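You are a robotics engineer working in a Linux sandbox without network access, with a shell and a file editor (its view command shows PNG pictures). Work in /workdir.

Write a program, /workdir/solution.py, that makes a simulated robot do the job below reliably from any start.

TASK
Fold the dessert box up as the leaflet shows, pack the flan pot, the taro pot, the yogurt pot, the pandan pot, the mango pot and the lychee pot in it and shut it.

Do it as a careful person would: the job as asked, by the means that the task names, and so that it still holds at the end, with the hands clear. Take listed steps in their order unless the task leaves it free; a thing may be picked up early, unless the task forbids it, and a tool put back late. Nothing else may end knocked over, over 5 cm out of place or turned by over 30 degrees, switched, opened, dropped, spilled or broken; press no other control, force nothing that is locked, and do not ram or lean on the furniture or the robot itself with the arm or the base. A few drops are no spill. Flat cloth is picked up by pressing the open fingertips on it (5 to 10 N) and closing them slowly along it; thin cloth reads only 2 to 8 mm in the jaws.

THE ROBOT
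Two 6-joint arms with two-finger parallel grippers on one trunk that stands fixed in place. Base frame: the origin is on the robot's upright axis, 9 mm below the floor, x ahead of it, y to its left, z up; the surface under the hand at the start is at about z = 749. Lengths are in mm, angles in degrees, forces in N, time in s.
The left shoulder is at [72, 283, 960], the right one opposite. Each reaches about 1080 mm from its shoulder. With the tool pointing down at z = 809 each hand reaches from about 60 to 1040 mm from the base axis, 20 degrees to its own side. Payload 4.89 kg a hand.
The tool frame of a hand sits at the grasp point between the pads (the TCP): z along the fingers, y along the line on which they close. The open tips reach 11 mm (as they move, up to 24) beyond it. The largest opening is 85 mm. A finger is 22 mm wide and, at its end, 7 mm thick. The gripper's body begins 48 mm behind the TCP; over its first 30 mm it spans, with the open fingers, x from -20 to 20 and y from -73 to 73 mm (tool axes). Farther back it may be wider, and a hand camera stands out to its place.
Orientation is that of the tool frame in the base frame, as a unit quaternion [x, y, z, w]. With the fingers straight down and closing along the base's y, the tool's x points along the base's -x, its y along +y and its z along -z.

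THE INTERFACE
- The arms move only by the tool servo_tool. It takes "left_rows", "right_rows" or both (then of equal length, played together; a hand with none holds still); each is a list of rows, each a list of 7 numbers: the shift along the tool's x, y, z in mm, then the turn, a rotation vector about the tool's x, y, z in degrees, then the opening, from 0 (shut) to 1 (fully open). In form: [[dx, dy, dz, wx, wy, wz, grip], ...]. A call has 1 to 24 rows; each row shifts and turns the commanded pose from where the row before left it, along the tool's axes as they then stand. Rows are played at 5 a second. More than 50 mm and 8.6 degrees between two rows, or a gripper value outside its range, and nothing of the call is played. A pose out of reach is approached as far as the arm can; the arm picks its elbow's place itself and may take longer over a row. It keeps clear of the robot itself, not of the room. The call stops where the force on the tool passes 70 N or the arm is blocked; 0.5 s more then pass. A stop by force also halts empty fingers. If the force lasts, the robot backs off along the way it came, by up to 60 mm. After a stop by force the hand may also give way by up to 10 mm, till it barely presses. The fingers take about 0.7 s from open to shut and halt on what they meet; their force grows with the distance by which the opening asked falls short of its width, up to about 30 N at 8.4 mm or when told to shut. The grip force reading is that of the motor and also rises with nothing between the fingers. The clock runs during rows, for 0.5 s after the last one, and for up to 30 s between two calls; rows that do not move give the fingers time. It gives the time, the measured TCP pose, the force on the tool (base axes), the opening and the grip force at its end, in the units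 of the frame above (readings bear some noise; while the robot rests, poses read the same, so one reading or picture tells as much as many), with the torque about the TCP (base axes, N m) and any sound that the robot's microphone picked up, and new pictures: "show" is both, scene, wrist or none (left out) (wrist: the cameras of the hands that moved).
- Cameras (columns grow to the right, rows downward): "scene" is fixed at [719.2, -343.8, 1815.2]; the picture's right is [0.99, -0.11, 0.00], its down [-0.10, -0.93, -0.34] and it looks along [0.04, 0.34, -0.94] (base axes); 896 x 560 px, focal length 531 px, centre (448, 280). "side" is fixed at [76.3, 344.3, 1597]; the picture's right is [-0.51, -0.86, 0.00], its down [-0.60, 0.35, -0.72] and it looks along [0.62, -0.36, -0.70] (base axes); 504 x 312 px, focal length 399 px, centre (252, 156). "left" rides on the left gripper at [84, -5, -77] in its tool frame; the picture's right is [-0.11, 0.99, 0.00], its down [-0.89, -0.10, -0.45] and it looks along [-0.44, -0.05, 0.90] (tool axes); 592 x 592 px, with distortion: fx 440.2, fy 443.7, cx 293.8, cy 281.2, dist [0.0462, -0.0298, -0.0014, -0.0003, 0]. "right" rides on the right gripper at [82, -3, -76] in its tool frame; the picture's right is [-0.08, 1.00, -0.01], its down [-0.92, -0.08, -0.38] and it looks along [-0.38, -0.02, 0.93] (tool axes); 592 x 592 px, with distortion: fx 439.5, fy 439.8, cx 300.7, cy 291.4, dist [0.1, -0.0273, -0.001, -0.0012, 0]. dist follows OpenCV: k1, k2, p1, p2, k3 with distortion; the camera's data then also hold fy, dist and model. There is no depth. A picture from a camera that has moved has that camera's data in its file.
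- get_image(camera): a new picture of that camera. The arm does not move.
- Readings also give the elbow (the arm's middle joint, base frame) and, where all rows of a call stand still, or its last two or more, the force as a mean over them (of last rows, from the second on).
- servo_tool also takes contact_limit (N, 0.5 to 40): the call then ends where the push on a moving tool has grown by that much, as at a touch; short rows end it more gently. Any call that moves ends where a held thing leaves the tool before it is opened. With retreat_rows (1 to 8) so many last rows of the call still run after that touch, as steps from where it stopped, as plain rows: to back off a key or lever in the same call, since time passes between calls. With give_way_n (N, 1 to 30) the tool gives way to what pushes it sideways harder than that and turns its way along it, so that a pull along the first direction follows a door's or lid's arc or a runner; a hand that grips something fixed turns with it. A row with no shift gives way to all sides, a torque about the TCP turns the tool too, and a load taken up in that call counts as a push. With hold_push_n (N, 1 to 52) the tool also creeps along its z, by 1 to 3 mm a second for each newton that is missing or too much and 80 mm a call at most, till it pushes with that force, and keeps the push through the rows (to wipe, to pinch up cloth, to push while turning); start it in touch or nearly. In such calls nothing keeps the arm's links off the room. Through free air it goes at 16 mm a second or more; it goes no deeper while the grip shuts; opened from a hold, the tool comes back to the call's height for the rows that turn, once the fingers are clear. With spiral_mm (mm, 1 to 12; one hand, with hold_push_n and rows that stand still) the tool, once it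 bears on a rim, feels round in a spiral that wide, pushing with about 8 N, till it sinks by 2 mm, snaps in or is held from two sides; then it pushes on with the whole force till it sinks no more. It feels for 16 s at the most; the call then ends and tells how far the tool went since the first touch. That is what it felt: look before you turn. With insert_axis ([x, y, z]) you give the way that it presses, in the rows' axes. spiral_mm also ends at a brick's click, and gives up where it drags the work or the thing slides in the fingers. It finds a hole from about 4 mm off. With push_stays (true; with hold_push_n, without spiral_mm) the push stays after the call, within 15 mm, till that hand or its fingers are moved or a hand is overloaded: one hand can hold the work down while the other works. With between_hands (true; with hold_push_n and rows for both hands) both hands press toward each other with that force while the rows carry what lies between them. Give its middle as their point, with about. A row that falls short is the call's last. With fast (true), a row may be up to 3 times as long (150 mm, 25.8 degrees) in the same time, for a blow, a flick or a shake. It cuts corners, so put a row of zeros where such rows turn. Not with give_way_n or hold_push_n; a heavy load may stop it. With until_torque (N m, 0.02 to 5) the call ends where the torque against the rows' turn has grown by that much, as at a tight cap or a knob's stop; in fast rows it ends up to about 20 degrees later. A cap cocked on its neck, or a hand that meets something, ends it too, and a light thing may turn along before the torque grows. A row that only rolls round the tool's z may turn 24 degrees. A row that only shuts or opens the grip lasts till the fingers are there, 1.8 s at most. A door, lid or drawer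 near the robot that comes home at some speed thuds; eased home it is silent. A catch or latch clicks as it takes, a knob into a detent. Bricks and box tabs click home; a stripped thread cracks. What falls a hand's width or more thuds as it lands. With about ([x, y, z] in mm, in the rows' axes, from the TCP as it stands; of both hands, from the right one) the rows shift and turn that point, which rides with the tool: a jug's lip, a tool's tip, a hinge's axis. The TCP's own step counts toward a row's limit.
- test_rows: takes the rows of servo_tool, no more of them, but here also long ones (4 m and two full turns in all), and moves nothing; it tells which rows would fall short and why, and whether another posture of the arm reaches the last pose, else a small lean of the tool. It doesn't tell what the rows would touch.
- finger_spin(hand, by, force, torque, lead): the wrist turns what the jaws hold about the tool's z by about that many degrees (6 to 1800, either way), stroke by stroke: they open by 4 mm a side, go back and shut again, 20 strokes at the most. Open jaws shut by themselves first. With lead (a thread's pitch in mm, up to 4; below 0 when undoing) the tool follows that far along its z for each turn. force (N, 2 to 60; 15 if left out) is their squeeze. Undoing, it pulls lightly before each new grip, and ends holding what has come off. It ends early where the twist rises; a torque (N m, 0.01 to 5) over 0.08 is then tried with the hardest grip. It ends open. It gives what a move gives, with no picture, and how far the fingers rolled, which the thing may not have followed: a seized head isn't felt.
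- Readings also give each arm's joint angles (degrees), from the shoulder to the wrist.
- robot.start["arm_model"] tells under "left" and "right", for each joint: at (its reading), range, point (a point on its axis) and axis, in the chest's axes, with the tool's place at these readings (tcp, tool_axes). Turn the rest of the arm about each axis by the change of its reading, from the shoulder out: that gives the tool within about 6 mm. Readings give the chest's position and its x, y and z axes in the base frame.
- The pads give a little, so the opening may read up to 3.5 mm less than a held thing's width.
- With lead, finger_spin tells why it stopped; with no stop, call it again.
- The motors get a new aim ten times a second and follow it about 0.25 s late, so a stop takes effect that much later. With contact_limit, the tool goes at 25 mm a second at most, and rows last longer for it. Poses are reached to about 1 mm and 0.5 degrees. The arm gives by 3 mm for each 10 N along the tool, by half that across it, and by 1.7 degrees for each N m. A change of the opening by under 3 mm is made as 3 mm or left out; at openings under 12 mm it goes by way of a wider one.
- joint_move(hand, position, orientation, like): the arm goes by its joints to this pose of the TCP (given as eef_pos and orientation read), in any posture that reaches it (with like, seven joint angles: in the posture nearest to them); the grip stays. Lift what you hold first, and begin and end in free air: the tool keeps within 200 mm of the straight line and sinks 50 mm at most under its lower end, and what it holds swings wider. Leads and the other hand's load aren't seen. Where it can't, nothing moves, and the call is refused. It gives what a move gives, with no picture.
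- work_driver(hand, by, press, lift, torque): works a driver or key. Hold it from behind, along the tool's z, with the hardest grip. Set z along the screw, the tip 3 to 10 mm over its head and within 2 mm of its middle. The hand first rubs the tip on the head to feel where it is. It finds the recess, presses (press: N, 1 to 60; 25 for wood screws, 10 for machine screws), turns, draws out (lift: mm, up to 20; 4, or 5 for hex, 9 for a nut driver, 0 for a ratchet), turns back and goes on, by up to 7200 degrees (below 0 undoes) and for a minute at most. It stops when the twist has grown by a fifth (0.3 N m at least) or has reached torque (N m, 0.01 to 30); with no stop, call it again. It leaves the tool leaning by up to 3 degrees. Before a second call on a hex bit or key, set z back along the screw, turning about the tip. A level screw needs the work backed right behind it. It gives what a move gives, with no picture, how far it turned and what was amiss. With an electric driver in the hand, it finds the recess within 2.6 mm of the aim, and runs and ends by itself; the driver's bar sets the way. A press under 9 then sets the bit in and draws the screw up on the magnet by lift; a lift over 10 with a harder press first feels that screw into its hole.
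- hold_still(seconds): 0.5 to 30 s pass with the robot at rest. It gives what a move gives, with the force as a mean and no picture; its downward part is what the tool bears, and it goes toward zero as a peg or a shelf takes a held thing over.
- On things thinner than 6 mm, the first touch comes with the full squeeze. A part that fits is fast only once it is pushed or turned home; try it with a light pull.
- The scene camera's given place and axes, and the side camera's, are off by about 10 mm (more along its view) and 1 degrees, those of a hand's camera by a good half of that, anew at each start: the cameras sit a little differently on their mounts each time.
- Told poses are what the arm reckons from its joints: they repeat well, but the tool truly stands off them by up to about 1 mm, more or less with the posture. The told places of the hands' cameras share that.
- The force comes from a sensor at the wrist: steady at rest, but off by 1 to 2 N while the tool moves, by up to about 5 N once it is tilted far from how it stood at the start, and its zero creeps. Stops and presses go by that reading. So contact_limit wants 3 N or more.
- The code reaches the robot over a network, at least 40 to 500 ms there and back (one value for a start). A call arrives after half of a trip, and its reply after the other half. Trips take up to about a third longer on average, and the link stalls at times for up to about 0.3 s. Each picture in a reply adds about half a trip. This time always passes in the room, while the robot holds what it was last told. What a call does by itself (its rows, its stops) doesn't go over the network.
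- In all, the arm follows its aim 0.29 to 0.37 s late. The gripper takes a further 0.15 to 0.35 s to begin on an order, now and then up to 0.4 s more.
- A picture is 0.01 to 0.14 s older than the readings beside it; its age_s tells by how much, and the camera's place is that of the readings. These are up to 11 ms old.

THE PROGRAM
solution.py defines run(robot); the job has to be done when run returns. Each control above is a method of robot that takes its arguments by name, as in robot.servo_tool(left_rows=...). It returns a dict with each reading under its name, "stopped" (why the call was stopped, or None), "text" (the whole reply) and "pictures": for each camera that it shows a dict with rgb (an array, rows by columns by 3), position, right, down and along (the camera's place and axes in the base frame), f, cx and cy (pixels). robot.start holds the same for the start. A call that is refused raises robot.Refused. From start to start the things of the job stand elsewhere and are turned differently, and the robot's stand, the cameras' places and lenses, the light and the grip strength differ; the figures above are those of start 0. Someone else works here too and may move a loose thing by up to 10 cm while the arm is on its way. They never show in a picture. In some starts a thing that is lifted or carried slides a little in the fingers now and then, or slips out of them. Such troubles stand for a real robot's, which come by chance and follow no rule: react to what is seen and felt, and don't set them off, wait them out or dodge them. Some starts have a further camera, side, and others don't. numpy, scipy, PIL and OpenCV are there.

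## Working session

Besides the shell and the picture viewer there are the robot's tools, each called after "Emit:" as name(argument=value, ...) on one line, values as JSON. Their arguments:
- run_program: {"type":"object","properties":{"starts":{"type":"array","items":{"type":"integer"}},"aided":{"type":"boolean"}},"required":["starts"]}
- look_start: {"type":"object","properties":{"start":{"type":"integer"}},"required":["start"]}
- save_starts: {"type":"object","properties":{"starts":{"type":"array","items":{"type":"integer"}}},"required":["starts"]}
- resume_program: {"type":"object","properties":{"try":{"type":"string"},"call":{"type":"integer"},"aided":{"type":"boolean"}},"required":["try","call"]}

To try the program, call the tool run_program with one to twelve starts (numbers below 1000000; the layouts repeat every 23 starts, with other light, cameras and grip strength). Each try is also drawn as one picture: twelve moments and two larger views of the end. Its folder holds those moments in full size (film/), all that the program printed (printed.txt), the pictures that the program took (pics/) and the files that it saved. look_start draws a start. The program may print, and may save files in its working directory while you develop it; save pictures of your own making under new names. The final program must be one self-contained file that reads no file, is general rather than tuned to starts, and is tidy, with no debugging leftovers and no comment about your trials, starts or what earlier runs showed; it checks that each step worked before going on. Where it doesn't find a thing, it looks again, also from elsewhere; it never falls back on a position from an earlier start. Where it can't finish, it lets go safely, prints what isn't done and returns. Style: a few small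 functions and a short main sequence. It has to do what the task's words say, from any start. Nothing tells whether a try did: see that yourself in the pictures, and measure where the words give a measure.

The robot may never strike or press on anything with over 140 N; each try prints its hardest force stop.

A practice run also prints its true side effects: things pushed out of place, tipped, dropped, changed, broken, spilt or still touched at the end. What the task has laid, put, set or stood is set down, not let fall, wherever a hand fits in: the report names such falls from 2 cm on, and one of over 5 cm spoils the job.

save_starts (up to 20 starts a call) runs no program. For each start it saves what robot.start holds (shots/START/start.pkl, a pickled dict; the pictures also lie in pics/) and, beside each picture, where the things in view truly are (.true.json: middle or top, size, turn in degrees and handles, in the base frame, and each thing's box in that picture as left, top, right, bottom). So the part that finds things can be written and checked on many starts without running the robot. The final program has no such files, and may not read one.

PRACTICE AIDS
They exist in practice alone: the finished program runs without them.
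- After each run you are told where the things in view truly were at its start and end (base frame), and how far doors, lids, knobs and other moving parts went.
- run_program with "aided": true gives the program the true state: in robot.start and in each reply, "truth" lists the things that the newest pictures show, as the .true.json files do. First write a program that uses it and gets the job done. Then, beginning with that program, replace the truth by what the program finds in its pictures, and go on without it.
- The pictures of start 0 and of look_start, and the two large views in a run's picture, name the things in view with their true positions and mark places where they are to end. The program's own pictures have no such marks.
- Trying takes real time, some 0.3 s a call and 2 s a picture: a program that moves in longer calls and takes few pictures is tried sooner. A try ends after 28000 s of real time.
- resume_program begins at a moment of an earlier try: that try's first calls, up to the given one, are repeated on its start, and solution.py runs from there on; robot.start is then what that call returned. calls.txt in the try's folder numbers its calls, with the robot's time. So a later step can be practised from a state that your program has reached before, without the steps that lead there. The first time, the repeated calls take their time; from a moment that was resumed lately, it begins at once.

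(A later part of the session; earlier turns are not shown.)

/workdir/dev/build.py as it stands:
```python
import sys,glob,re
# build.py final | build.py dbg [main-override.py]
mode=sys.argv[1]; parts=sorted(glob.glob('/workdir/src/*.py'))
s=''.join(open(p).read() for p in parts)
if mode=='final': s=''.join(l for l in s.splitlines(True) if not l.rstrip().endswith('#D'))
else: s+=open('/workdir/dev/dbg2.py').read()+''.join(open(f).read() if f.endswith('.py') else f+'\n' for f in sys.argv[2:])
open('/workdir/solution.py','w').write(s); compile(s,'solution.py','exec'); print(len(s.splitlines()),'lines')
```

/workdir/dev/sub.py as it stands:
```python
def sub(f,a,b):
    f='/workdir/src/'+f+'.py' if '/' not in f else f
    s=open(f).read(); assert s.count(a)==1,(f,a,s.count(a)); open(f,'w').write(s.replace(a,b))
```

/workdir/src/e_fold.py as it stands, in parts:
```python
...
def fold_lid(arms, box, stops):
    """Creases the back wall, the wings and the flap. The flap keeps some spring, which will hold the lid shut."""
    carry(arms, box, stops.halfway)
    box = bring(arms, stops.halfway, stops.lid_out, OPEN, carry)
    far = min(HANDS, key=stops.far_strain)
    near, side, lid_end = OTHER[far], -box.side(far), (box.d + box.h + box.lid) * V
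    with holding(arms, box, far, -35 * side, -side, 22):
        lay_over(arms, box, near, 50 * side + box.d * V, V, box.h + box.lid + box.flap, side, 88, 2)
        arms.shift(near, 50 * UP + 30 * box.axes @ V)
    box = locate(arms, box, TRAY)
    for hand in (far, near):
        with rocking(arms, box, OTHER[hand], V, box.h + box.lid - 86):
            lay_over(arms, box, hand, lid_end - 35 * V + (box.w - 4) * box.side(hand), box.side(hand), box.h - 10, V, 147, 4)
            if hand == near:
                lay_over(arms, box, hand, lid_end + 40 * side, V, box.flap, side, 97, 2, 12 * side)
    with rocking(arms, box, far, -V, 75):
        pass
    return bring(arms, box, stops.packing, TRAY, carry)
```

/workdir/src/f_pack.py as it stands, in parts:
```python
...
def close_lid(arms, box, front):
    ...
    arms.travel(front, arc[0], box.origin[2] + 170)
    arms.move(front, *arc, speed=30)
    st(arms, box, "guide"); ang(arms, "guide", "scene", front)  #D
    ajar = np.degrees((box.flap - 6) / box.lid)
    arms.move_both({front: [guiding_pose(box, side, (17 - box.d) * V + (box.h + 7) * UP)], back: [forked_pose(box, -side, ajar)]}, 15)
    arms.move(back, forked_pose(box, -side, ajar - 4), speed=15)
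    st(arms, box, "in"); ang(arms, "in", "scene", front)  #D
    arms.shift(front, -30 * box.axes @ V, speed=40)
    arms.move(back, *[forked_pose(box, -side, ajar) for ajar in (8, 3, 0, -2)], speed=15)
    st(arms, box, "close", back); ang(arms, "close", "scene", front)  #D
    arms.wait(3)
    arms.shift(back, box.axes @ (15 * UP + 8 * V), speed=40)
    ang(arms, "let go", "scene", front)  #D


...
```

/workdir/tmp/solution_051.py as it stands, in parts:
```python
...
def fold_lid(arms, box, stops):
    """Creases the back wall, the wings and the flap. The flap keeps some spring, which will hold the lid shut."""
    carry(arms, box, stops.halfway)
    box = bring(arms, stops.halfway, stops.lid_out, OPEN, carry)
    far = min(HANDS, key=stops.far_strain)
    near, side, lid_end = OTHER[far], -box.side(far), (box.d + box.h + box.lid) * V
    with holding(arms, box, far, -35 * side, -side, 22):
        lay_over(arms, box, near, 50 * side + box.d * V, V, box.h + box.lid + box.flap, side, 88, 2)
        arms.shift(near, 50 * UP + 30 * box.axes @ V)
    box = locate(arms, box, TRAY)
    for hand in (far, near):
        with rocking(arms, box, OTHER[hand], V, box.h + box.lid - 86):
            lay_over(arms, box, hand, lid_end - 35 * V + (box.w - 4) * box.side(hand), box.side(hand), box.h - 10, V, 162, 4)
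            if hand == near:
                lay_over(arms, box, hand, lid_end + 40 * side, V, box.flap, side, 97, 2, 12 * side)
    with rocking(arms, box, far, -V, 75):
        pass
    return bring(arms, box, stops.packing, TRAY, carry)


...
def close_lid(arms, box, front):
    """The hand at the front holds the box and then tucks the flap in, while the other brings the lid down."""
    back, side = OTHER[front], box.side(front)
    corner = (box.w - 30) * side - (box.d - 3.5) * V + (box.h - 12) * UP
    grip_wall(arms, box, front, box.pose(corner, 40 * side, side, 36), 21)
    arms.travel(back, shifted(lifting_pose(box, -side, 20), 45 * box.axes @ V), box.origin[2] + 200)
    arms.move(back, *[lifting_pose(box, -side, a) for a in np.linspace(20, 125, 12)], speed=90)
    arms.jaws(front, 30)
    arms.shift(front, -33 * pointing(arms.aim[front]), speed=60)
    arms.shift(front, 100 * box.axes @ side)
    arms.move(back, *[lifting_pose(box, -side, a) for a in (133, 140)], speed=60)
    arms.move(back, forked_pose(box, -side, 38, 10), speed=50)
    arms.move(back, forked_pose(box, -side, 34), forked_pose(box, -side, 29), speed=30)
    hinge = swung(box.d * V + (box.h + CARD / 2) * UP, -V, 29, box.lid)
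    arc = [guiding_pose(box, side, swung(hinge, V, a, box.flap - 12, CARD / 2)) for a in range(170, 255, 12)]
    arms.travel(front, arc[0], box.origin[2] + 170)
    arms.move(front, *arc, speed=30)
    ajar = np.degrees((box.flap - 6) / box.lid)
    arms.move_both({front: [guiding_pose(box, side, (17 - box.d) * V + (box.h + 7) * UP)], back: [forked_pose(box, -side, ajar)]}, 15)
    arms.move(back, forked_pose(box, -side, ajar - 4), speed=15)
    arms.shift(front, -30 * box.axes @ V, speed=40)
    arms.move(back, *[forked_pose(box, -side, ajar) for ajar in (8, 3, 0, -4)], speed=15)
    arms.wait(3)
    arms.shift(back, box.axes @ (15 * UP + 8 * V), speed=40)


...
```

View /workdir/runs/051_start133/film.png

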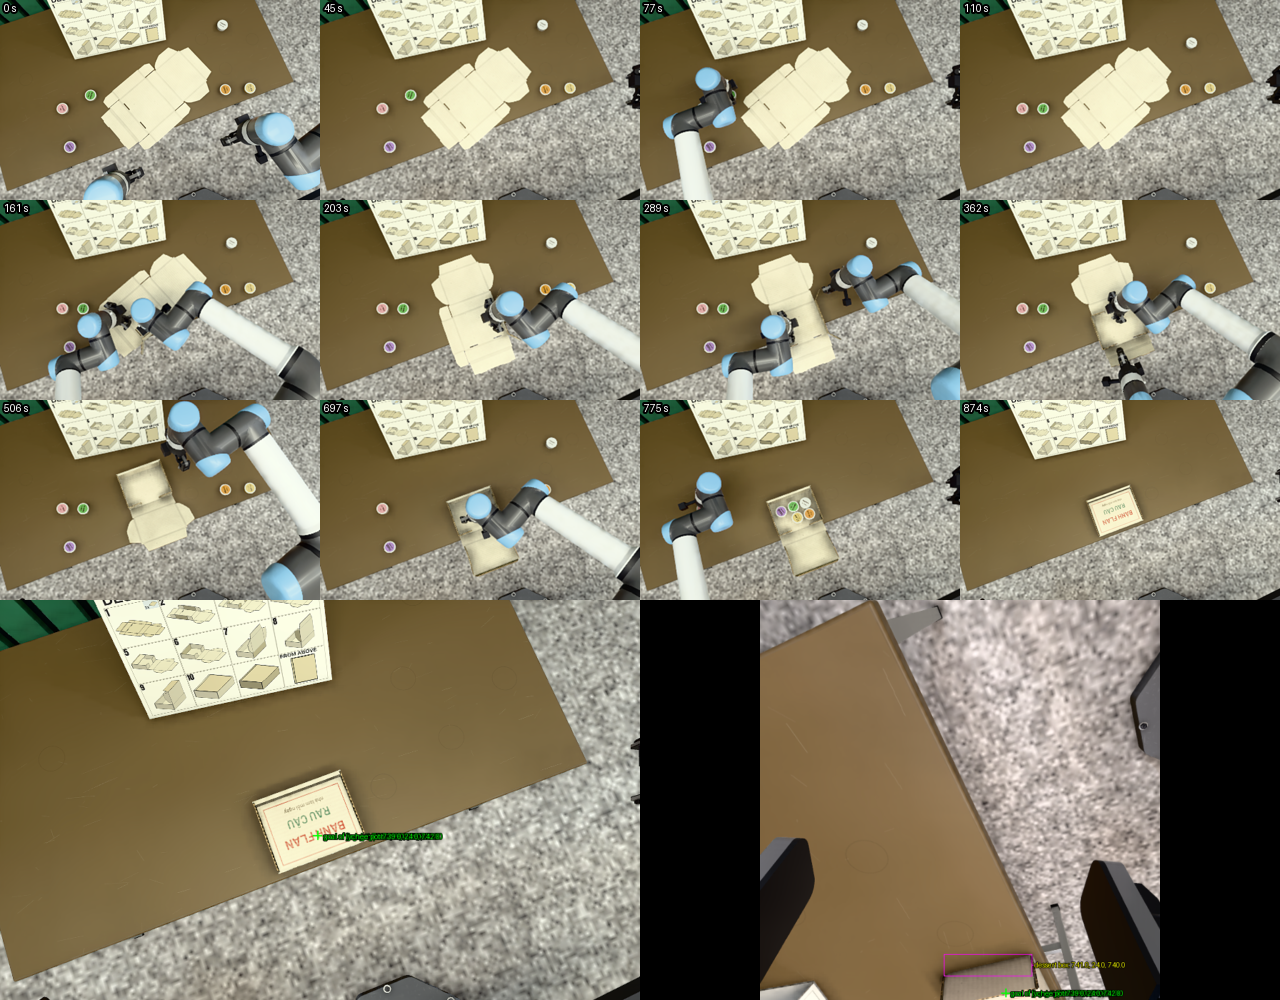

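```bash
cd /workdir && python3 - <<'E'
exec(open('dev/sub.py').read())
sub('e_fold','box.h - 10, V, 162, 4)','box.h - 10, V, 147, 4)')
sub('f_pack','for ajar in (8, 3, 0, -4)]','for ajar in (8, 3, 0, -2)]')
E
python3 dev/build.py dbg "ang=lambda *a: None"; awk 'length>120' src/*.py | grep -v '#D' | wc -l; python3 -m pyflakes tmp/solution_051.py 2>&1 | head
```

```text
1249 lines
24
python3.13: No module named pyflakes
```

Emit:
run_program(starts=[126,128,131,132,137], aided=true)

```text
start 126: the program ran to its end; ended at 911 s after 386 calls; force stops 0; side effects: none; picture: runs/052_start126/film.png
truly, at the start (base frame, mm): dessert box middle [820.0, 108.0, 733.0], turned 159.0 degrees; flan pot middle [705.0, 389.0, 743.0], turned -157.0 degrees; dessert box inside top [819.0, 106.0, 735.0], turned 159.0 degrees; taro pot middle [631.0, 299.0, 743.0], turned -35.0 degrees; yogurt pot middle [1018.0, -241.0, 743.0], turned -7.0 degrees; pandan pot middle [1013.0, -443.0, 743.0], turned 46.0 degrees; mango pot middle [819.0, -362.0, 743.0], turned 61.0 degrees; lychee pot middle [855.0, 405.0, 743.0], turned -16.0 degrees; dessert box right front ear middle [740.0, 255.0, 733.0], turned to -0.0 degrees (shut 90.0, open 0.0); dessert box right side middle [701.0, 155.0, 733.0], turned to 0.0 degrees (shut 90.0, open 0.0); dessert box lid flap middle [706.0, -186.0, 733.0], turned to 0.0 degrees (shut 90.0, open 0.0); dessert box lid middle [742.0, -93.0, 733.0], turned to 0.0 degrees (shut 90.0, open 0.0); dessert box right back ear middle [662.0, 55.0, 733.0], turned to 0.0 degrees (shut 90.0, open 0.0); dessert box left lid wing middle [849.0, -138.0, 733.0], turned to 0.0 degrees (shut 90.0, open 0.0); dessert box front wall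 middle [860.0, 211.0, 733.0], turned to -0.0 degrees (shut 90.0, open 0.0); dessert box wall top middle [872.0, 242.0, 733.0], turned to -0.0 degrees (shut 90.0, open 0.0)
truly, at the end (base frame, mm): dessert box middle [700.0, -24.0, 733.0], turned 93.0 degrees; flan pot middle [722.0, -23.0, 746.0], turned -159.0 degrees; dessert box inside top [698.0, -24.0, 735.0], turned 93.0 degrees; taro pot middle [665.0, 28.0, 746.0], turned 88.0 degrees; yogurt pot middle [721.0, -77.0, 746.0], turned -8.0 degrees; pandan pot middle [669.0, -26.0, 746.0], turned 14.0 degrees; lychee pot middle [718.0, 30.0, 746.0], turned -19.0 degrees
truly, parts that move: dessert box right front ear turns from 90 (shut) to 0 (open) degrees: -0 at the start, -71.2 to 172 on the way, 89.6 at the end; dessert box right side turns from 90 (shut) to 0 (open) degrees: 0 at the start, 0 to 158.8 on the way, 90.2 at the end; dessert box lid flap turns from 90 (shut) to 0 (open) degrees: 0 at the start, -1 to 107 on the way, 87.6 at the end; dessert box lid turns from 90 (shut) to 0 (open) degrees: 0 at the start, -0.4 to 92.2 on the way, 92.2 at the end; dessert box right back ear turns from 90 (shut) to 0 (open) degrees: 0 at the start, -71.1 to 172 on the way, 89.5 at the end; dessert box left lid wing turns from 90 (shut) to 0 (open) degrees: 0 at the start, 0 to 150.1 on the way, 88.3 at the end; dessert box front wall turns from 90 (shut) to 0 (open) degrees: -0 at the start, -0.3 to 91.3 on the way, 89.5 at the end; dessert box wall top turns from 90 (shut) to 0 (open) degrees: -0 at the start, -0 to 94.1 on the way, 84.5 at the end

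start 128: the program ran to its end; ended at 926 s after 405 calls; force stops 0; side effects: none; picture: runs/052_start128/film.png
truly, at the start (base frame, mm): dessert box middle [761.0, -253.0, 746.0], turned 144.0 degrees; flan pot middle [926.0, 147.0, 757.0], turned -33.0 degrees; dessert box inside top [759.0, -255.0, 748.0], turned 144.0 degrees; taro pot middle [666.0, 112.0, 757.0], turned -139.0 degrees; yogurt pot middle [868.0, -566.0, 757.0], turned 39.0 degrees; pandan pot middle [528.0, -619.0, 757.0], turned -15.0 degrees; mango pot middle [783.0, -665.0, 757.0], turned -50.0 degrees; lychee pot middle [820.0, 44.0, 757.0], turned -126.0 degrees; dessert box right front ear middle [722.0, -96.0, 746.0], turned to -0.0 degrees (shut 90.0, open 0.0); dessert box right side middle [660.0, -180.0, 746.0], turned to 0.0 degrees (shut 90.0, open 0.0); dessert box right lid wing middle [548.0, -352.0, 746.0], turned to 0.0 degrees (shut 90.0, open 0.0); dessert box lid flap middle [586.0, -492.0, 746.0], turned to -0.0 degrees (shut 90.0, open 0.0); dessert box inner wall middle [856.0, -124.0, 746.0], turned to -0.0 degrees (shut 90.0, open 0.0); dessert box wall top middle [839.0, -147.0, 746.0], turned to -0.0 degrees (shut 90.0, open 0.0); dessert box front wall middle [822.0, -170.0, 746.0], turned to -0.0 degrees (shut 90.0, open 0.0); dessert box lid middle [641.0, -416.0, 746.0], turned to 0.0 degrees (shut 90.0, open 0.0)
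truly, at the end (base frame, mm): dessert box middle [664.0, -150.0, 746.0], turned 80.0 degrees; flan pot middle [642.0, -87.0, 760.0], turned 3.0 degrees; dessert box inside top [662.0, -150.0, 748.0], turned 80.0 degrees; taro pot middle [696.0, -97.0, 760.0], turned -135.0 degrees; yogurt pot middle [675.0, -211.0, 760.0], turned 39.0 degrees; pandan pot middle [634.0, -146.0, 760.0], turned 52.0 degrees; mango pot middle [621.0, -200.0, 760.0], turned -52.0 degrees; lychee pot middle [688.0, -154.0, 760.0], turned -126.0 degrees; dessert box left side middle [646.0, -247.0, 772.0], turned to 90.4 degrees (shut 90.0, open 0.0); dessert box left lid wing middle [642.0, -242.0, 776.0], turned to 88.1 degrees (shut 90.0, open 0.0); dessert box left back ear middle [578.0, -205.0, 771.0], turned to 89.5 degrees (shut 90.0, open 0.0); dessert box left front ear middle [725.0, -231.0, 771.0], turned to 89.6 degrees (shut 90.0, open 0.0); dessert box lid middle [657.0, -149.0, 795.0], turned to 94.1 degrees (shut 90.0, open 0.0); dessert box back wall middle [586.0, -136.0, 772.0], turned to 87.6 degrees (shut 90.0, open 0.0); dessert box wall top middle [737.0, -163.0, 797.0], turned to 87.3 degrees (shut 90.0, open 0.0); dessert box lid flap middle [729.0, -162.0, 772.0], turned to 85.7 degrees (shut 90.0, open 0.0)
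truly, parts that move: dessert box right front ear turns from 90 (shut) to 0 (open) degrees: -0 at the start, -78.2 to 172 on the way, 89.6 at the end; dessert box right side turns from 90 (shut) to 0 (open) degrees: 0 at the start, 0 to 160.7 on the way, 90.5 at the end; dessert box right lid wing turns from 90 (shut) to 0 (open) degrees: 0 at the start, 0 to 151.1 on the way, 88.1 at the end; dessert box lid flap turns from 90 (shut) to 0 (open) degrees: -0 at the start, -0.9 to 105.7 on the way, 85.7 at the end; dessert box inner wall turns from 90 (shut) to 0 (open) degrees: -0 at the start, -0 to 109.3 on the way, 91.9 at the end; dessert box wall top turns from 90 (shut) to 0 (open) degrees: -0 at the start, -0 to 98.2 on the way, 87.3 at the end; dessert box front wall turns from 90 (shut) to 0 (open) degrees: -0 at the start, -0.4 to 90.6 on the way, 89.4 at the end; dessert box lid turns from 90 (shut) to 0 (open) degrees: 0 at the start, -0.4 to 94.1 on the way, 94.1 at the end

start 131: the program ran to its end; ended at 924 s after 379 calls; force stops 0; side effects: none; picture: runs/052_start131/film.png
truly, at the start (base frame, mm): dessert box middle [747.0, -94.0, 734.0], turned -161.0 degrees; flan pot middle [605.0, -422.0, 745.0], turned 167.0 degrees; dessert box inside top [748.0, -96.0, 735.0], turned -161.0 degrees; taro pot middle [889.0, 205.0, 745.0], turned 21.0 degrees; yogurt pot middle [734.0, -516.0, 745.0], turned -179.0 degrees; pandan pot middle [940.0, -431.0, 745.0], turned -54.0 degrees; mango pot middle [919.0, 66.0, 745.0], turned -117.0 degrees; lychee pot middle [776.0, 153.0, 745.0], turned -161.0 degrees; dessert box inner wall middle [693.0, 63.0, 734.0], turned to -0.0 degrees (shut 90.0, open 0.0); dessert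 box wall top middle [702.0, 35.0, 734.0], turned to -0.0 degrees (shut 90.0, open 0.0); dessert box front wall middle [712.0, 7.0, 734.0], turned to -0.0 degrees (shut 90.0, open 0.0); dessert box right lid wing middle [717.0, -330.0, 734.0], turned to 0.0 degrees (shut 90.0, open 0.0); dessert box right back ear middle [672.0, -233.0, 734.0], turned to 0.0 degrees (shut 90.0, open 0.0); dessert box left front ear middle [823.0, 43.0, 734.0], turned to -0.0 degrees (shut 90.0, open 0.0); dessert box right front ear middle [603.0, -34.0, 734.0], turned to -0.0 degrees (shut 90.0, open 0.0); dessert box right side middle [637.0, -133.0, 734.0], turned to 0.0 degrees (shut 90.0, open 0.0)
truly, at the end (base frame, mm): dessert box middle [674.0, -92.0, 734.0], turned 80.0 degrees; flan pot middle [635.0, -136.0, 748.0], turned 166.0 degrees; dessert box inside top [673.0, -92.0, 735.0], turned 80.0 degrees; taro pot middle [706.0, -47.0, 748.0], turned 19.0 degrees; yogurt pot middle [685.0, -148.0, 748.0], turned -180.0 degrees; pandan pot middle [645.0, -88.0, 748.0], turned -56.0 degrees; mango pot middle [693.0, -98.0, 748.0], turned -122.0 degrees; dessert box left lid wing middle [655.0, -176.0, 766.0], turned to 88.1 degrees (shut 90.0, open 0.0); dessert box left side middle [658.0, -181.0, 761.0], turned to 90.2 degrees (shut 90.0, open 0.0); dessert box left back ear middle [588.0, -138.0, 760.0], turned to 89.5 degrees (shut 90.0, open 0.0); dessert box left front ear middle [739.0, -167.0, 760.0], turned to 89.6 degrees (shut 90.0, open 0.0)
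truly, parts that move: dessert box inner wall turns from 90 (shut) to 0 (open) degrees: -0 at the start, -0 to 104.6 on the way, 92.1 at the end; dessert box wall top turns from 90 (shut) to 0 (open) degrees: -0 at the start, -0 to 97.8 on the way, 87.1 at the end; dessert box front wall turns from 90 (shut) to 0 (open) degrees: -0 at the start, -0.3 to 90.7 on the way, 89.5 at the end; dessert box right lid wing turns from 90 (shut) to 0 (open) degrees: 0 at the start, 0 to 149 on the way, 88.2 at the end; dessert box right back ear turns from 90 (shut) to 0 (open) degrees: 0 at the start, -77.5 to 172 on the way, 89.5 at the end; dessert box left front ear turns from 90 (shut) to 0 (open) degrees: -0 at the start, -76.1 to 172 on the way, 89.6 at the end; dessert box right front ear turns from 90 (shut) to 0 (open) degrees: -0 at the start, -77.5 to 172 on the way, 89.6 at the end; dessert box right side turns from 90 (shut) to 0 (open) degrees: 0 at the start, 0 to 160.7 on the way, 90.5 at the end

start 132: the program ran to its end; ended at 991 s after 371 calls; force stops 0; side effects: none; picture: runs/052_start132/film.png
truly, at the start (base frame, mm): dessert box middle [790.0, 76.0, 747.0], turned 161.0 degrees; flan pot middle [1067.0, 394.0, 756.0], turned 13.0 degrees; dessert box inside top [789.0, 74.0, 748.0], turned 161.0 degrees; taro pot middle [721.0, -320.0, 756.0], turned -130.0 degrees; yogurt pot middle [922.0, 417.0, 756.0], turned 25.0 degrees; pandan pot middle [750.0, 382.0, 756.0], turned -35.0 degrees; mango pot middle [840.0, -314.0, 756.0], turned 169.0 degrees; lychee pot middle [997.0, -287.0, 756.0], turned -131.0 degrees; dessert box right front ear middle [699.0, 213.0, 747.0], turned to -0.0 degrees (shut 90.0, open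 0.0); dessert box inner wall middle [843.0, 228.0, 747.0], turned to -0.0 degrees (shut 90.0, open 0.0); dessert box wall top middle [833.0, 199.0, 747.0], turned to -0.0 degrees (shut 90.0, open 0.0); dessert box front wall middle [823.0, 170.0, 747.0], turned to -0.0 degrees (shut 90.0, open 0.0); dessert box right side middle [666.0, 119.0, 747.0], turned to 0.0 degrees (shut 90.0, open 0.0); dessert box right lid wing middle [611.0, -71.0, 747.0], turned to 0.0 degrees (shut 90.0, open 0.0); dessert box lid flap middle [696.0, -192.0, 747.0], turned to 0.0 degrees (shut 90.0, open 0.0); dessert box lid middle [726.0, -107.0, 747.0], turned to -0.0 degrees (shut 90.0, open 0.0)
truly, at the end (base frame, mm): dessert box middle [723.0, 22.0, 747.0], turned 93.0 degrees; flan pot middle [687.0, 78.0, 759.0], turned 37.0 degrees; dessert box inside top [721.0, 22.0, 748.0], turned 93.0 degrees; taro pot middle [694.0, -38.0, 759.0], turned 138.0 degrees; yogurt pot middle [744.0, 24.0, 759.0], turned 0.0 degrees; pandan pot middle [742.0, 81.0, 759.0], turned -37.0 degrees; mango pot middle [747.0, -36.0, 759.0], turned 168.0 degrees; lychee pot middle [692.0, 18.0, 759.0], turned -135.0 degrees
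truly, parts that move: dessert box right front ear turns from 90 (shut) to 0 (open) degrees: -0 at the start, -72.8 to 172 on the way, 89.6 at the end; dessert box inner wall turns from 90 (shut) to 0 (open) degrees: -0 at the start, -0 to 103.8 on the way, 90.9 at the end; dessert box wall top turns from 90 (shut) to 0 (open) degrees: -0 at the start, -0 to 98 on the way, 88.4 at the end; dessert box front wall turns from 90 (shut) to 0 (open) degrees: -0 at the start, -0.3 to 91.2 on the way, 89.5 at the end; dessert box right side turns from 90 (shut) to 0 (open) degrees: 0 at the start, 0 to 159.2 on the way, 90.6 at the end; dessert box right lid wing turns from 90 (shut) to 0 (open) degrees: 0 at the start, 0 to 148.1 on the way, 88.3 at the end; dessert box lid flap turns from 90 (shut) to 0 (open) degrees: 0 at the start, -0.6 to 107.9 on the way, 87.1 at the end; dessert box lid turns from 90 (shut) to 0 (open) degrees: -0 at the start, -0.2 to 92.7 on the way, 92.7 at the end

start 137: the program ran to its end; ended at 911 s after 365 calls; force stops 0; side effects: none; picture: runs/052_start137/film.png
truly, at the start (base frame, mm): dessert box middle [775.0, -52.0, 734.0], turned 20.0 degrees; flan pot middle [716.0, 369.0, 744.0], turned -157.0 degrees; dessert box inside top [775.0, -50.0, 736.0], turned 20.0 degrees; taro pot middle [978.0, -372.0, 744.0], turned -41.0 degrees; yogurt pot middle [961.0, 237.0, 744.0], turned -3.0 degrees; pandan pot middle [909.0, 387.0, 744.0], turned 176.0 degrees; mango pot middle [778.0, -433.0, 744.0], turned -55.0 degrees; lychee pot middle [649.0, -214.0, 744.0], turned -132.0 degrees; dessert box lid flap middle [677.0, 215.0, 734.0], turned to 0.0 degrees (shut 90.0, open 0.0); dessert box left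 lid wing middle [601.0, 95.0, 734.0], turned to 0.0 degrees (shut 90.0, open 0.0); dessert box lid middle [708.0, 131.0, 734.0], turned to -0.0 degrees (shut 90.0, open 0.0); dessert box left front ear middle [693.0, -187.0, 734.0], turned to -0.0 degrees (shut 90.0, open 0.0); dessert box inner wall middle [831.0, -202.0, 734.0], turned to -0.0 degrees (shut 90.0, open 0.0); dessert box wall top middle [820.0, -174.0, 734.0], turned to -0.0 degrees (shut 90.0, open 0.0); dessert box left back ear middle [625.0, -2.0, 734.0], turned to 0.0 degrees (shut 90.0, open 0.0); dessert box right lid wing middle [814.0, 173.0, 734.0], turned to 0.0 degrees (shut 90.0, open 0.0)
truly, at the end (base frame, mm): dessert box middle [690.0, -3.0, 734.0], turned 89.0 degrees; flan pot middle [716.0, 53.0, 748.0], turned -160.0 degrees; dessert box inside top [689.0, -3.0, 736.0], turned 89.0 degrees; taro pot middle [657.0, -57.0, 748.0], turned -78.0 degrees; yogurt pot middle [713.0, -4.0, 748.0], turned -2.0 degrees; pandan pot middle [662.0, 56.0, 748.0], turned -146.0 degrees; mango pot middle [710.0, -60.0, 748.0], turned -57.0 degrees; lychee pot middle [661.0, 0.0, 748.0], turned -98.0 degrees
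truly, parts that move: dessert box lid flap turns from 90 (shut) to 0 (open) degrees: 0 at the start, -0.9 to 107.5 on the way, 85.8 at the end; dessert box left lid wing turns from 90 (shut) to 0 (open) degrees: 0 at the start, 0 to 151.8 on the way, 88.5 at the end; dessert box lid turns from 90 (shut) to 0 (open) degrees: -0 at the start, -0.2 to 94 on the way, 94 at the end; dessert box left front ear turns from 90 (shut) to 0 (open) degrees: -0 at the start, -77 to 172 on the way, 89.6 at the end; dessert box inner wall turns from 90 (shut) to 0 (open) degrees: -0 at the start, -0 to 106.7 on the way, 89.8 at the end; dessert box wall top turns from 90 (shut) to 0 (open) degrees: -0 at the start, -0 to 98.6 on the way, 89.5 at the end; dessert box left back ear turns from 90 (shut) to 0 (open) degrees: 0 at the start, -76.6 to 172 on the way, 89.5 at the end; dessert box right lid wing turns from 90 (shut) to 0 (open) degrees: 0 at the start, 0 to 153.3 on the way, 88.9 at the end
```

```bash
cd /workdir && ls && wc -l src/*.py && cat dev/build.py && cat dev/sub.py && grep -n "147" src/e_fold.py
```

```text
dev
pics
runs
shots
solution.py
src
start0
tmp
  134 src/a_geo.py
  151 src/b_arms.py
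  307 src/c_see.py
   77 src/d_plan.py
  205 src/e_fold.py
  244 src/f_pack.py
   29 src/g_main.py
 1147 total
import sys,glob,re
# build.py final | build.py dbg [main-override.py]
mode=sys.argv[1]; parts=sorted(glob.glob('/workdir/src/*.py'))
s=''.join(open(p).read() for p in parts)
if mode=='final': s=''.join(l for l in s.splitlines(True) if not l.rstrip().endswith('#D'))
else: s+=open('/workdir/dev/dbg2.py').read()+''.join(open(f).read() if f.endswith('.py') else f+'\n' for f in sys.argv[2:])
open('/workdir/solution.py','w').write(s); compile(s,'solution.py','exec'); print(len(s.splitlines()),'lines')
def sub(f,a,b):
    f='/workdir/src/'+f+'.py' if '/' not in f else f
    s=open(f).read(); assert s.count(a)==1,(f,a,s.count(a)); open(f,'w').write(s.replace(a,b))
200:            lay_over(arms, box, hand, lid_end - 35 * V + (box.w - 4) * box.side(hand), box.side(hand), box.h - 10, V, 147, 4)
```

```bash
cd /workdir && cat src/a_geo.py src/b_arms.py
```

```text
"""Folds the dessert box over the table's edge, packs the six pots in it and shuts it."""
import re
import warnings
from contextlib import contextmanager, suppress
from functools import partial

import cv2
import numpy as np
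from scipy import ndimage
from scipy.optimize import least_squares
from scipy.signal import fftconvolve
from scipy.spatial.transform import Rotation

HANDS = ("left", "right")
OTHER = {"left": "right", "right": "left"}
SIGN = {"left": 1, "right": -1}
U, V, UP = np.eye(3)
FULL_GAP = 85.0
CRUISE = 910.0
CARD = 3.0
POTS, POT_RADIUS, POT_HEIGHT = 6, 25.0, 24.0
SQUEEZE = 5.0
FLAT, ENDS, TRAY = ("front", "sides", "lid"), ("front", "lid"), ("front top", "side tops")
OPEN = TRAY + ("lid",)
MIRROR = np.array([-1, 1, 1])
MIDDLE = 55 * V


class Trouble(Exception):
    """A step that could not be done."""


def need(condition, complaint):
    if not condition:
        raise Trouble(complaint)


# ---------------------------------------------------------------- geometry

def unit(v):
    return v / np.maximum(np.linalg.norm(v, axis=-1, keepdims=True), 1e-9)


def heading(deg):
    a = np.radians(deg)
    return np.stack([np.cos(a), np.sin(a), 0 * a], -1)


def bearing(v):
    return np.degrees(np.arctan2(v[1], v[0]))


def wrapped(deg):
    return (deg + 180) % 360 - 180


def apart(a, b):
    """Distance as seen from above."""
    return np.linalg.norm(a[..., :2] - b[..., :2], axis=-1)


def turn(rotvec_deg):
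    return Rotation.from_rotvec(rotvec_deg, degrees=True).as_matrix()


def swung(hinge, out, angle, reach, behind=0.0):
    """The point `reach` from a hinge and `behind` a panel that has been folded up by `angle`."""
    c, s = heading(angle)[:2]
    return hinge + (reach * c + behind * s) * out + (reach * s - behind * c) * UP


class Frame:
    """Axes that lie on the table top."""

    def __init__(self, origin, yaw):
        self.origin, self.yaw = np.array(origin, float), yaw
        self.axes = turn(yaw * UP)

    def at(self, point):
        return self.origin + point @ self.axes.T

    def local(self, point):
        return (point - self.origin) @ self.axes

    def pose(self, point, lean, camera, gap=0.0, finger=0 * U):
        """A hand's pose in these axes, with its camera on the side `camera`."""
        return hand_pose(self.at(point), self.axes @ lean, bearing(-self.axes @ camera), gap, self.axes @ finger)


class Box(Frame):
    """Centred on the box's floor, U across it and V toward the lid. w and d are half its width and depth."""

    def __init__(self, origin, yaw, w, d, h):
        super().__init__(origin, yaw)
        self.w, self.d, self.h = w, d, h
        self.lid, self.flap = 2 * d - 10.3, h - 9.7

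    def placed(self, point, at, yaw):
        """The same box turned to `yaw`, with its `point` lying on `at`."""
        return Box(at - turn(yaw * UP) @ point, yaw, self.w, self.d, self.h)

    def facing(self, axis, direction):
        """That way along an axis of the box which points toward `direction`."""
        return axis if self.axes @ axis @ direction > 0 else -axis

    def side(self, hand):
        return self.facing(U, SIGN[hand] * V)

    def outline(self, part):
        """One half of the rim of a part of the flat blank, or of the finished tray."""
        w, d, h = self.w, self.d, self.h
        front, ear, side, lid = -d - 2 * h - 4.2, 1.6 - d - 0.6 * w, w + h - 0.5, d + h + self.lid
        corners = {
            "front": [(0, front), (0.38 * w, front), (0.4 * w, front - 3), (0.71 * w, front - 3), (0.73 * w, front),
                      (w - 5.5, front), (w - 3, ear - 3)],
            "sides": [(w + 3, ear), (side - 11, ear), (side - 2, ear + 21), (side - 2, 3.5 - d), (side, 3.5 - d),
                      (side, d - 3.5), (side - 2, d - 3.5), (side - 2, d + 33)],
            "lid": [(w + 14, d + h + 11), (side - 12.5, d + h + 0.4 * self.lid), (side - 12.5, lid - 27),
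                    (w - 4, lid - 7), (w - 9, lid), (w - 21, lid + self.flap), (0, lid + self.flap)],
            "front top": [(0, -d - 1.5), (w, -d - 1.5)],
            "side tops": [(w + 1.5, 5 - d), (w + 1.5, d - 20)]}[part]
        return np.array([(u, v, h + 1.5 if part in TRAY else CARD) for u, v in corners])

    def shape(self, parts=FLAT):
        half = np.vstack([self.outline(part) for part in parts])
        return self.at(np.vstack([half, half[::-1] * MIRROR]))

    def way_to(self, goal):
        spin = wrapped(goal.yaw - self.yaw)
        return [self.placed(MIDDLE, (1 - k) * self.at(MIDDLE) + k * goal.at(MIDDLE), self.yaw + k * spin)
                for k in np.linspace(0, 1, max(8, 2 + int(abs(spin) / 6)))]


TYPICAL = Box([0, 0, 0], 0, 98, 76, 55)


# ---------------------------------------------------------------- moving

def tool_axes(lean, roll):
    """Fingers down, rolled about the vertical, the wrist then leant toward `lean` (degrees)."""
    return turn([-lean[1], lean[0], 0]) @ turn(roll * UP) @ np.diag([-1.0, 1.0, -1.0])


def finger_length(gap):
    """How far the fingertips reach beyond the TCP at this opening."""
    return np.sqrt(57.0 ** 2 - (gap / 2 - 5.6) ** 2) - 32.4


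def hand_pose(tip, lean=(0, 0), roll=0.0, gap=0.0, finger=0 * U):
    """[x, y, z, lean x, lean y, roll, gap] of the point midway between the fingertips.

    With `finger` (a direction), `tip` is the pad's edge of the finger on that side."""
    across = tool_axes(lean, roll)[:, 1]
    return np.array([*(tip - np.sign(across @ finger) * across * gap / 2), lean[0], lean[1], roll, gap])


def shifted(pose, by, gap=None):
    return np.array([*(pose[:3] + by), *pose[3:6], pose[6] if gap is None else gap])


def pointing(pose):
    return tool_axes(pose[3:5], pose[5])[:, 2]


def tcp_of(pose):
    return pose[:3] - finger_length(pose[6]) * pointing(pose), tool_axes(pose[3:5], pose[5])


def row_between(a, b):
    (from_at, from_axes), (to_at, to_axes) = tcp_of(a), tcp_of(b)
    spin = Rotation.from_matrix(from_axes.T @ to_axes).as_rotvec(degrees=True)
    return [float(x) for x in (*(to_at - from_at) @ from_axes, *spin, np.clip(b[6] / FULL_GAP, 0, 1))]


def arm_base(hand):
    return 60 * U + 420 * SIGN[hand] * V


def wrist_of(hand, pose):
    """How far the arm has to stretch for a pose, and how far its wrist has to roll."""
    wrist = pose[:3] - 250 * pointing(pose)
    return apart(wrist, arm_base(hand)) + 0.02 * pose[3:5] @ pose[3:5], wrapped(pose[5] - bearing(wrist - arm_base(hand)))


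def strain(hand, pose):
    """Over 1 where a pose is at the end of the arm's reach or of its wrist's roll."""
    stretch, roll = wrist_of(hand, pose)
    return max(stretch / 900, 370 / stretch, abs(roll) / 162)


class Arms:
    """Moves the hands through poses and keeps track of what was commanded."""

    def __init__(self, robot):
        self.robot, self.reply, self.clicks = robot, robot.start, 0
        self.aim = {hand: self.measured(hand, min(FULL_GAP, self.gap(hand))) for hand in HANDS}
        self.mounts = {hand: np.zeros(6) for hand in HANDS}

    def gap(self, hand):
        return self.reply[hand + "_finger_gap"]

    def holds(self, hand):
        return self.gap(hand) > self.aim[hand][6] + 1.2

    def force(self, hand):
        return np.array(self.reply[hand + "_contact_force"])

    def measured(self, hand, gap=None):
        gap = self.aim[hand][6] if gap is None else gap
        axes = Rotation.from_quat(self.reply[hand + "_orientation"]).as_matrix()
        lean = -unit(axes[:2, 2]) * np.degrees(np.arccos(min(1.0, -axes[2, 2])))
        tip = self.reply[hand + "_eef_pos"] + finger_length(gap) * axes[:, 2]
        return hand_pose(tip, lean, bearing(turn([lean[1], -lean[0], 0]) @ -axes[:, 0]), gap)

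    def steps(self, hand, poses, speed):
        path = [self.aim[hand]]
        for pose in poses:
            start, change = path[-1], pose - path[-1]
            roll = wrist_of(hand, pose)[1] - wrist_of(hand, start)[1]
            change[5] = roll + wrapped(change[5] - roll)
            count = max(np.linalg.norm(change[:3]) * 5 / speed, np.linalg.norm(change[3:6]) / 6.5, 1)
            path += [start + change * k for k in np.linspace(0, 1, int(np.ceil(count)) + 1)[1:]]
        return path

    def move_both(self, ways, speed=190, loaded=False, **options):
        """Plays each hand's poses at `speed` mm/s, passing over those out of reach. True if the last was reached.

        Card that slides off the pads stops a call as a lost load does, and that ends the other hand's press too."""
        paths = {hand: self.steps(hand, poses, speed) for hand, poses in ways.items()}
        count, idle = max(map(len, paths.values())), {hand: [self.aim[hand]] for hand in HANDS if hand not in ways}
        paths = {hand: ndimage.zoom(path, (count / len(path), 1), order=1, mode="nearest") for hand, path in paths.items()}
        for first in range(0, count - 1, 24):
            parts = {hand: path[first:first + 25] for hand, path in paths.items()}
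            rows = {hand + "_rows": list(map(row_between, part, part[1:])) for hand, part in parts.items()}
            self.reply = self.robot.servo_tool(show="none", **rows, **options)
            self.clicks += self.reply["text"].count("click")
            short, slid = (re.search(rf"row (\d+).*{why}", self.reply["text"]) for why in ("short by", "left the tool"))
            row = int((short or slid)[1]) if short or slid else -1
            for hand, part in parts.items():
                self.aim[hand] = self.measured(hand, part[row][6]) if short else part[row]
            rest = {hand: path[first + row + bool(short):] for hand, path in paths.items()}
            if self.reply["stopped"]:
                self.aim = {hand: self.measured(hand) for hand in HANDS}
                return bool(slid) and not loaded and (not idle or self.move_both(idle)) and self.move_both(rest, speed, **options)
            if short:
                return first + row < count - 1 and self.move_both(rest, speed, loaded, **options)
        return True

    def move(self, hand, *poses, speed=190, **options):
        return self.move_both({hand: poses}, speed, **options)

    def shift(self, hand, by, speed=190, **options):
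        return self.move(hand, shifted(self.aim[hand], by), speed=speed, **options)

    def jaws(self, hand, gap):
        self.move(hand, shifted(self.aim[hand], 0 * U, gap))
        return self.holds(hand)

    def lift(self, hand, by=30):
        self.shift(hand, by * UP, speed=60)

    def travel(self, hand, pose, height, careful=0.0):
        """Up to `height`, across and down to the pose. False if it met something on the last `careful` mm."""
        here, near = self.aim[hand], shifted(pose, careful * UP)
        rise, over = (shifted(p, max(0, height - p[2]) * UP) for p in (here, near))
        need(self.move(hand, rise, over, near), f"the {hand} hand did not get to its place")
        return not careful or self.move(hand, pose, speed=25, contact_limit=8)

    def rise(self):
        for hand in HANDS:
            if self.aim[hand][2] < CRUISE:
                self.shift(hand, (CRUISE - self.aim[hand][2]) * UP)

    def rest(self, hand):
        pose = hand_pose([560, 500 * SIGN[hand], 960], roll=-60 * SIGN[hand], gap=self.aim[hand][6])
        if apart(pose, self.aim[hand]) > 10:
            self.travel(hand, pose, CRUISE)

    def wait(self, seconds):
        self.reply = self.robot.hold_still(seconds=seconds)

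    def look(self, poses):
        self.move_both({hand: [pose] * 3 for hand, pose in poses.items()}, 220)
        return [View(self.robot.get_image(camera=hand)["pictures"][hand], hand, self.measured(hand), self.mounts[hand])
                for hand in poses]
```

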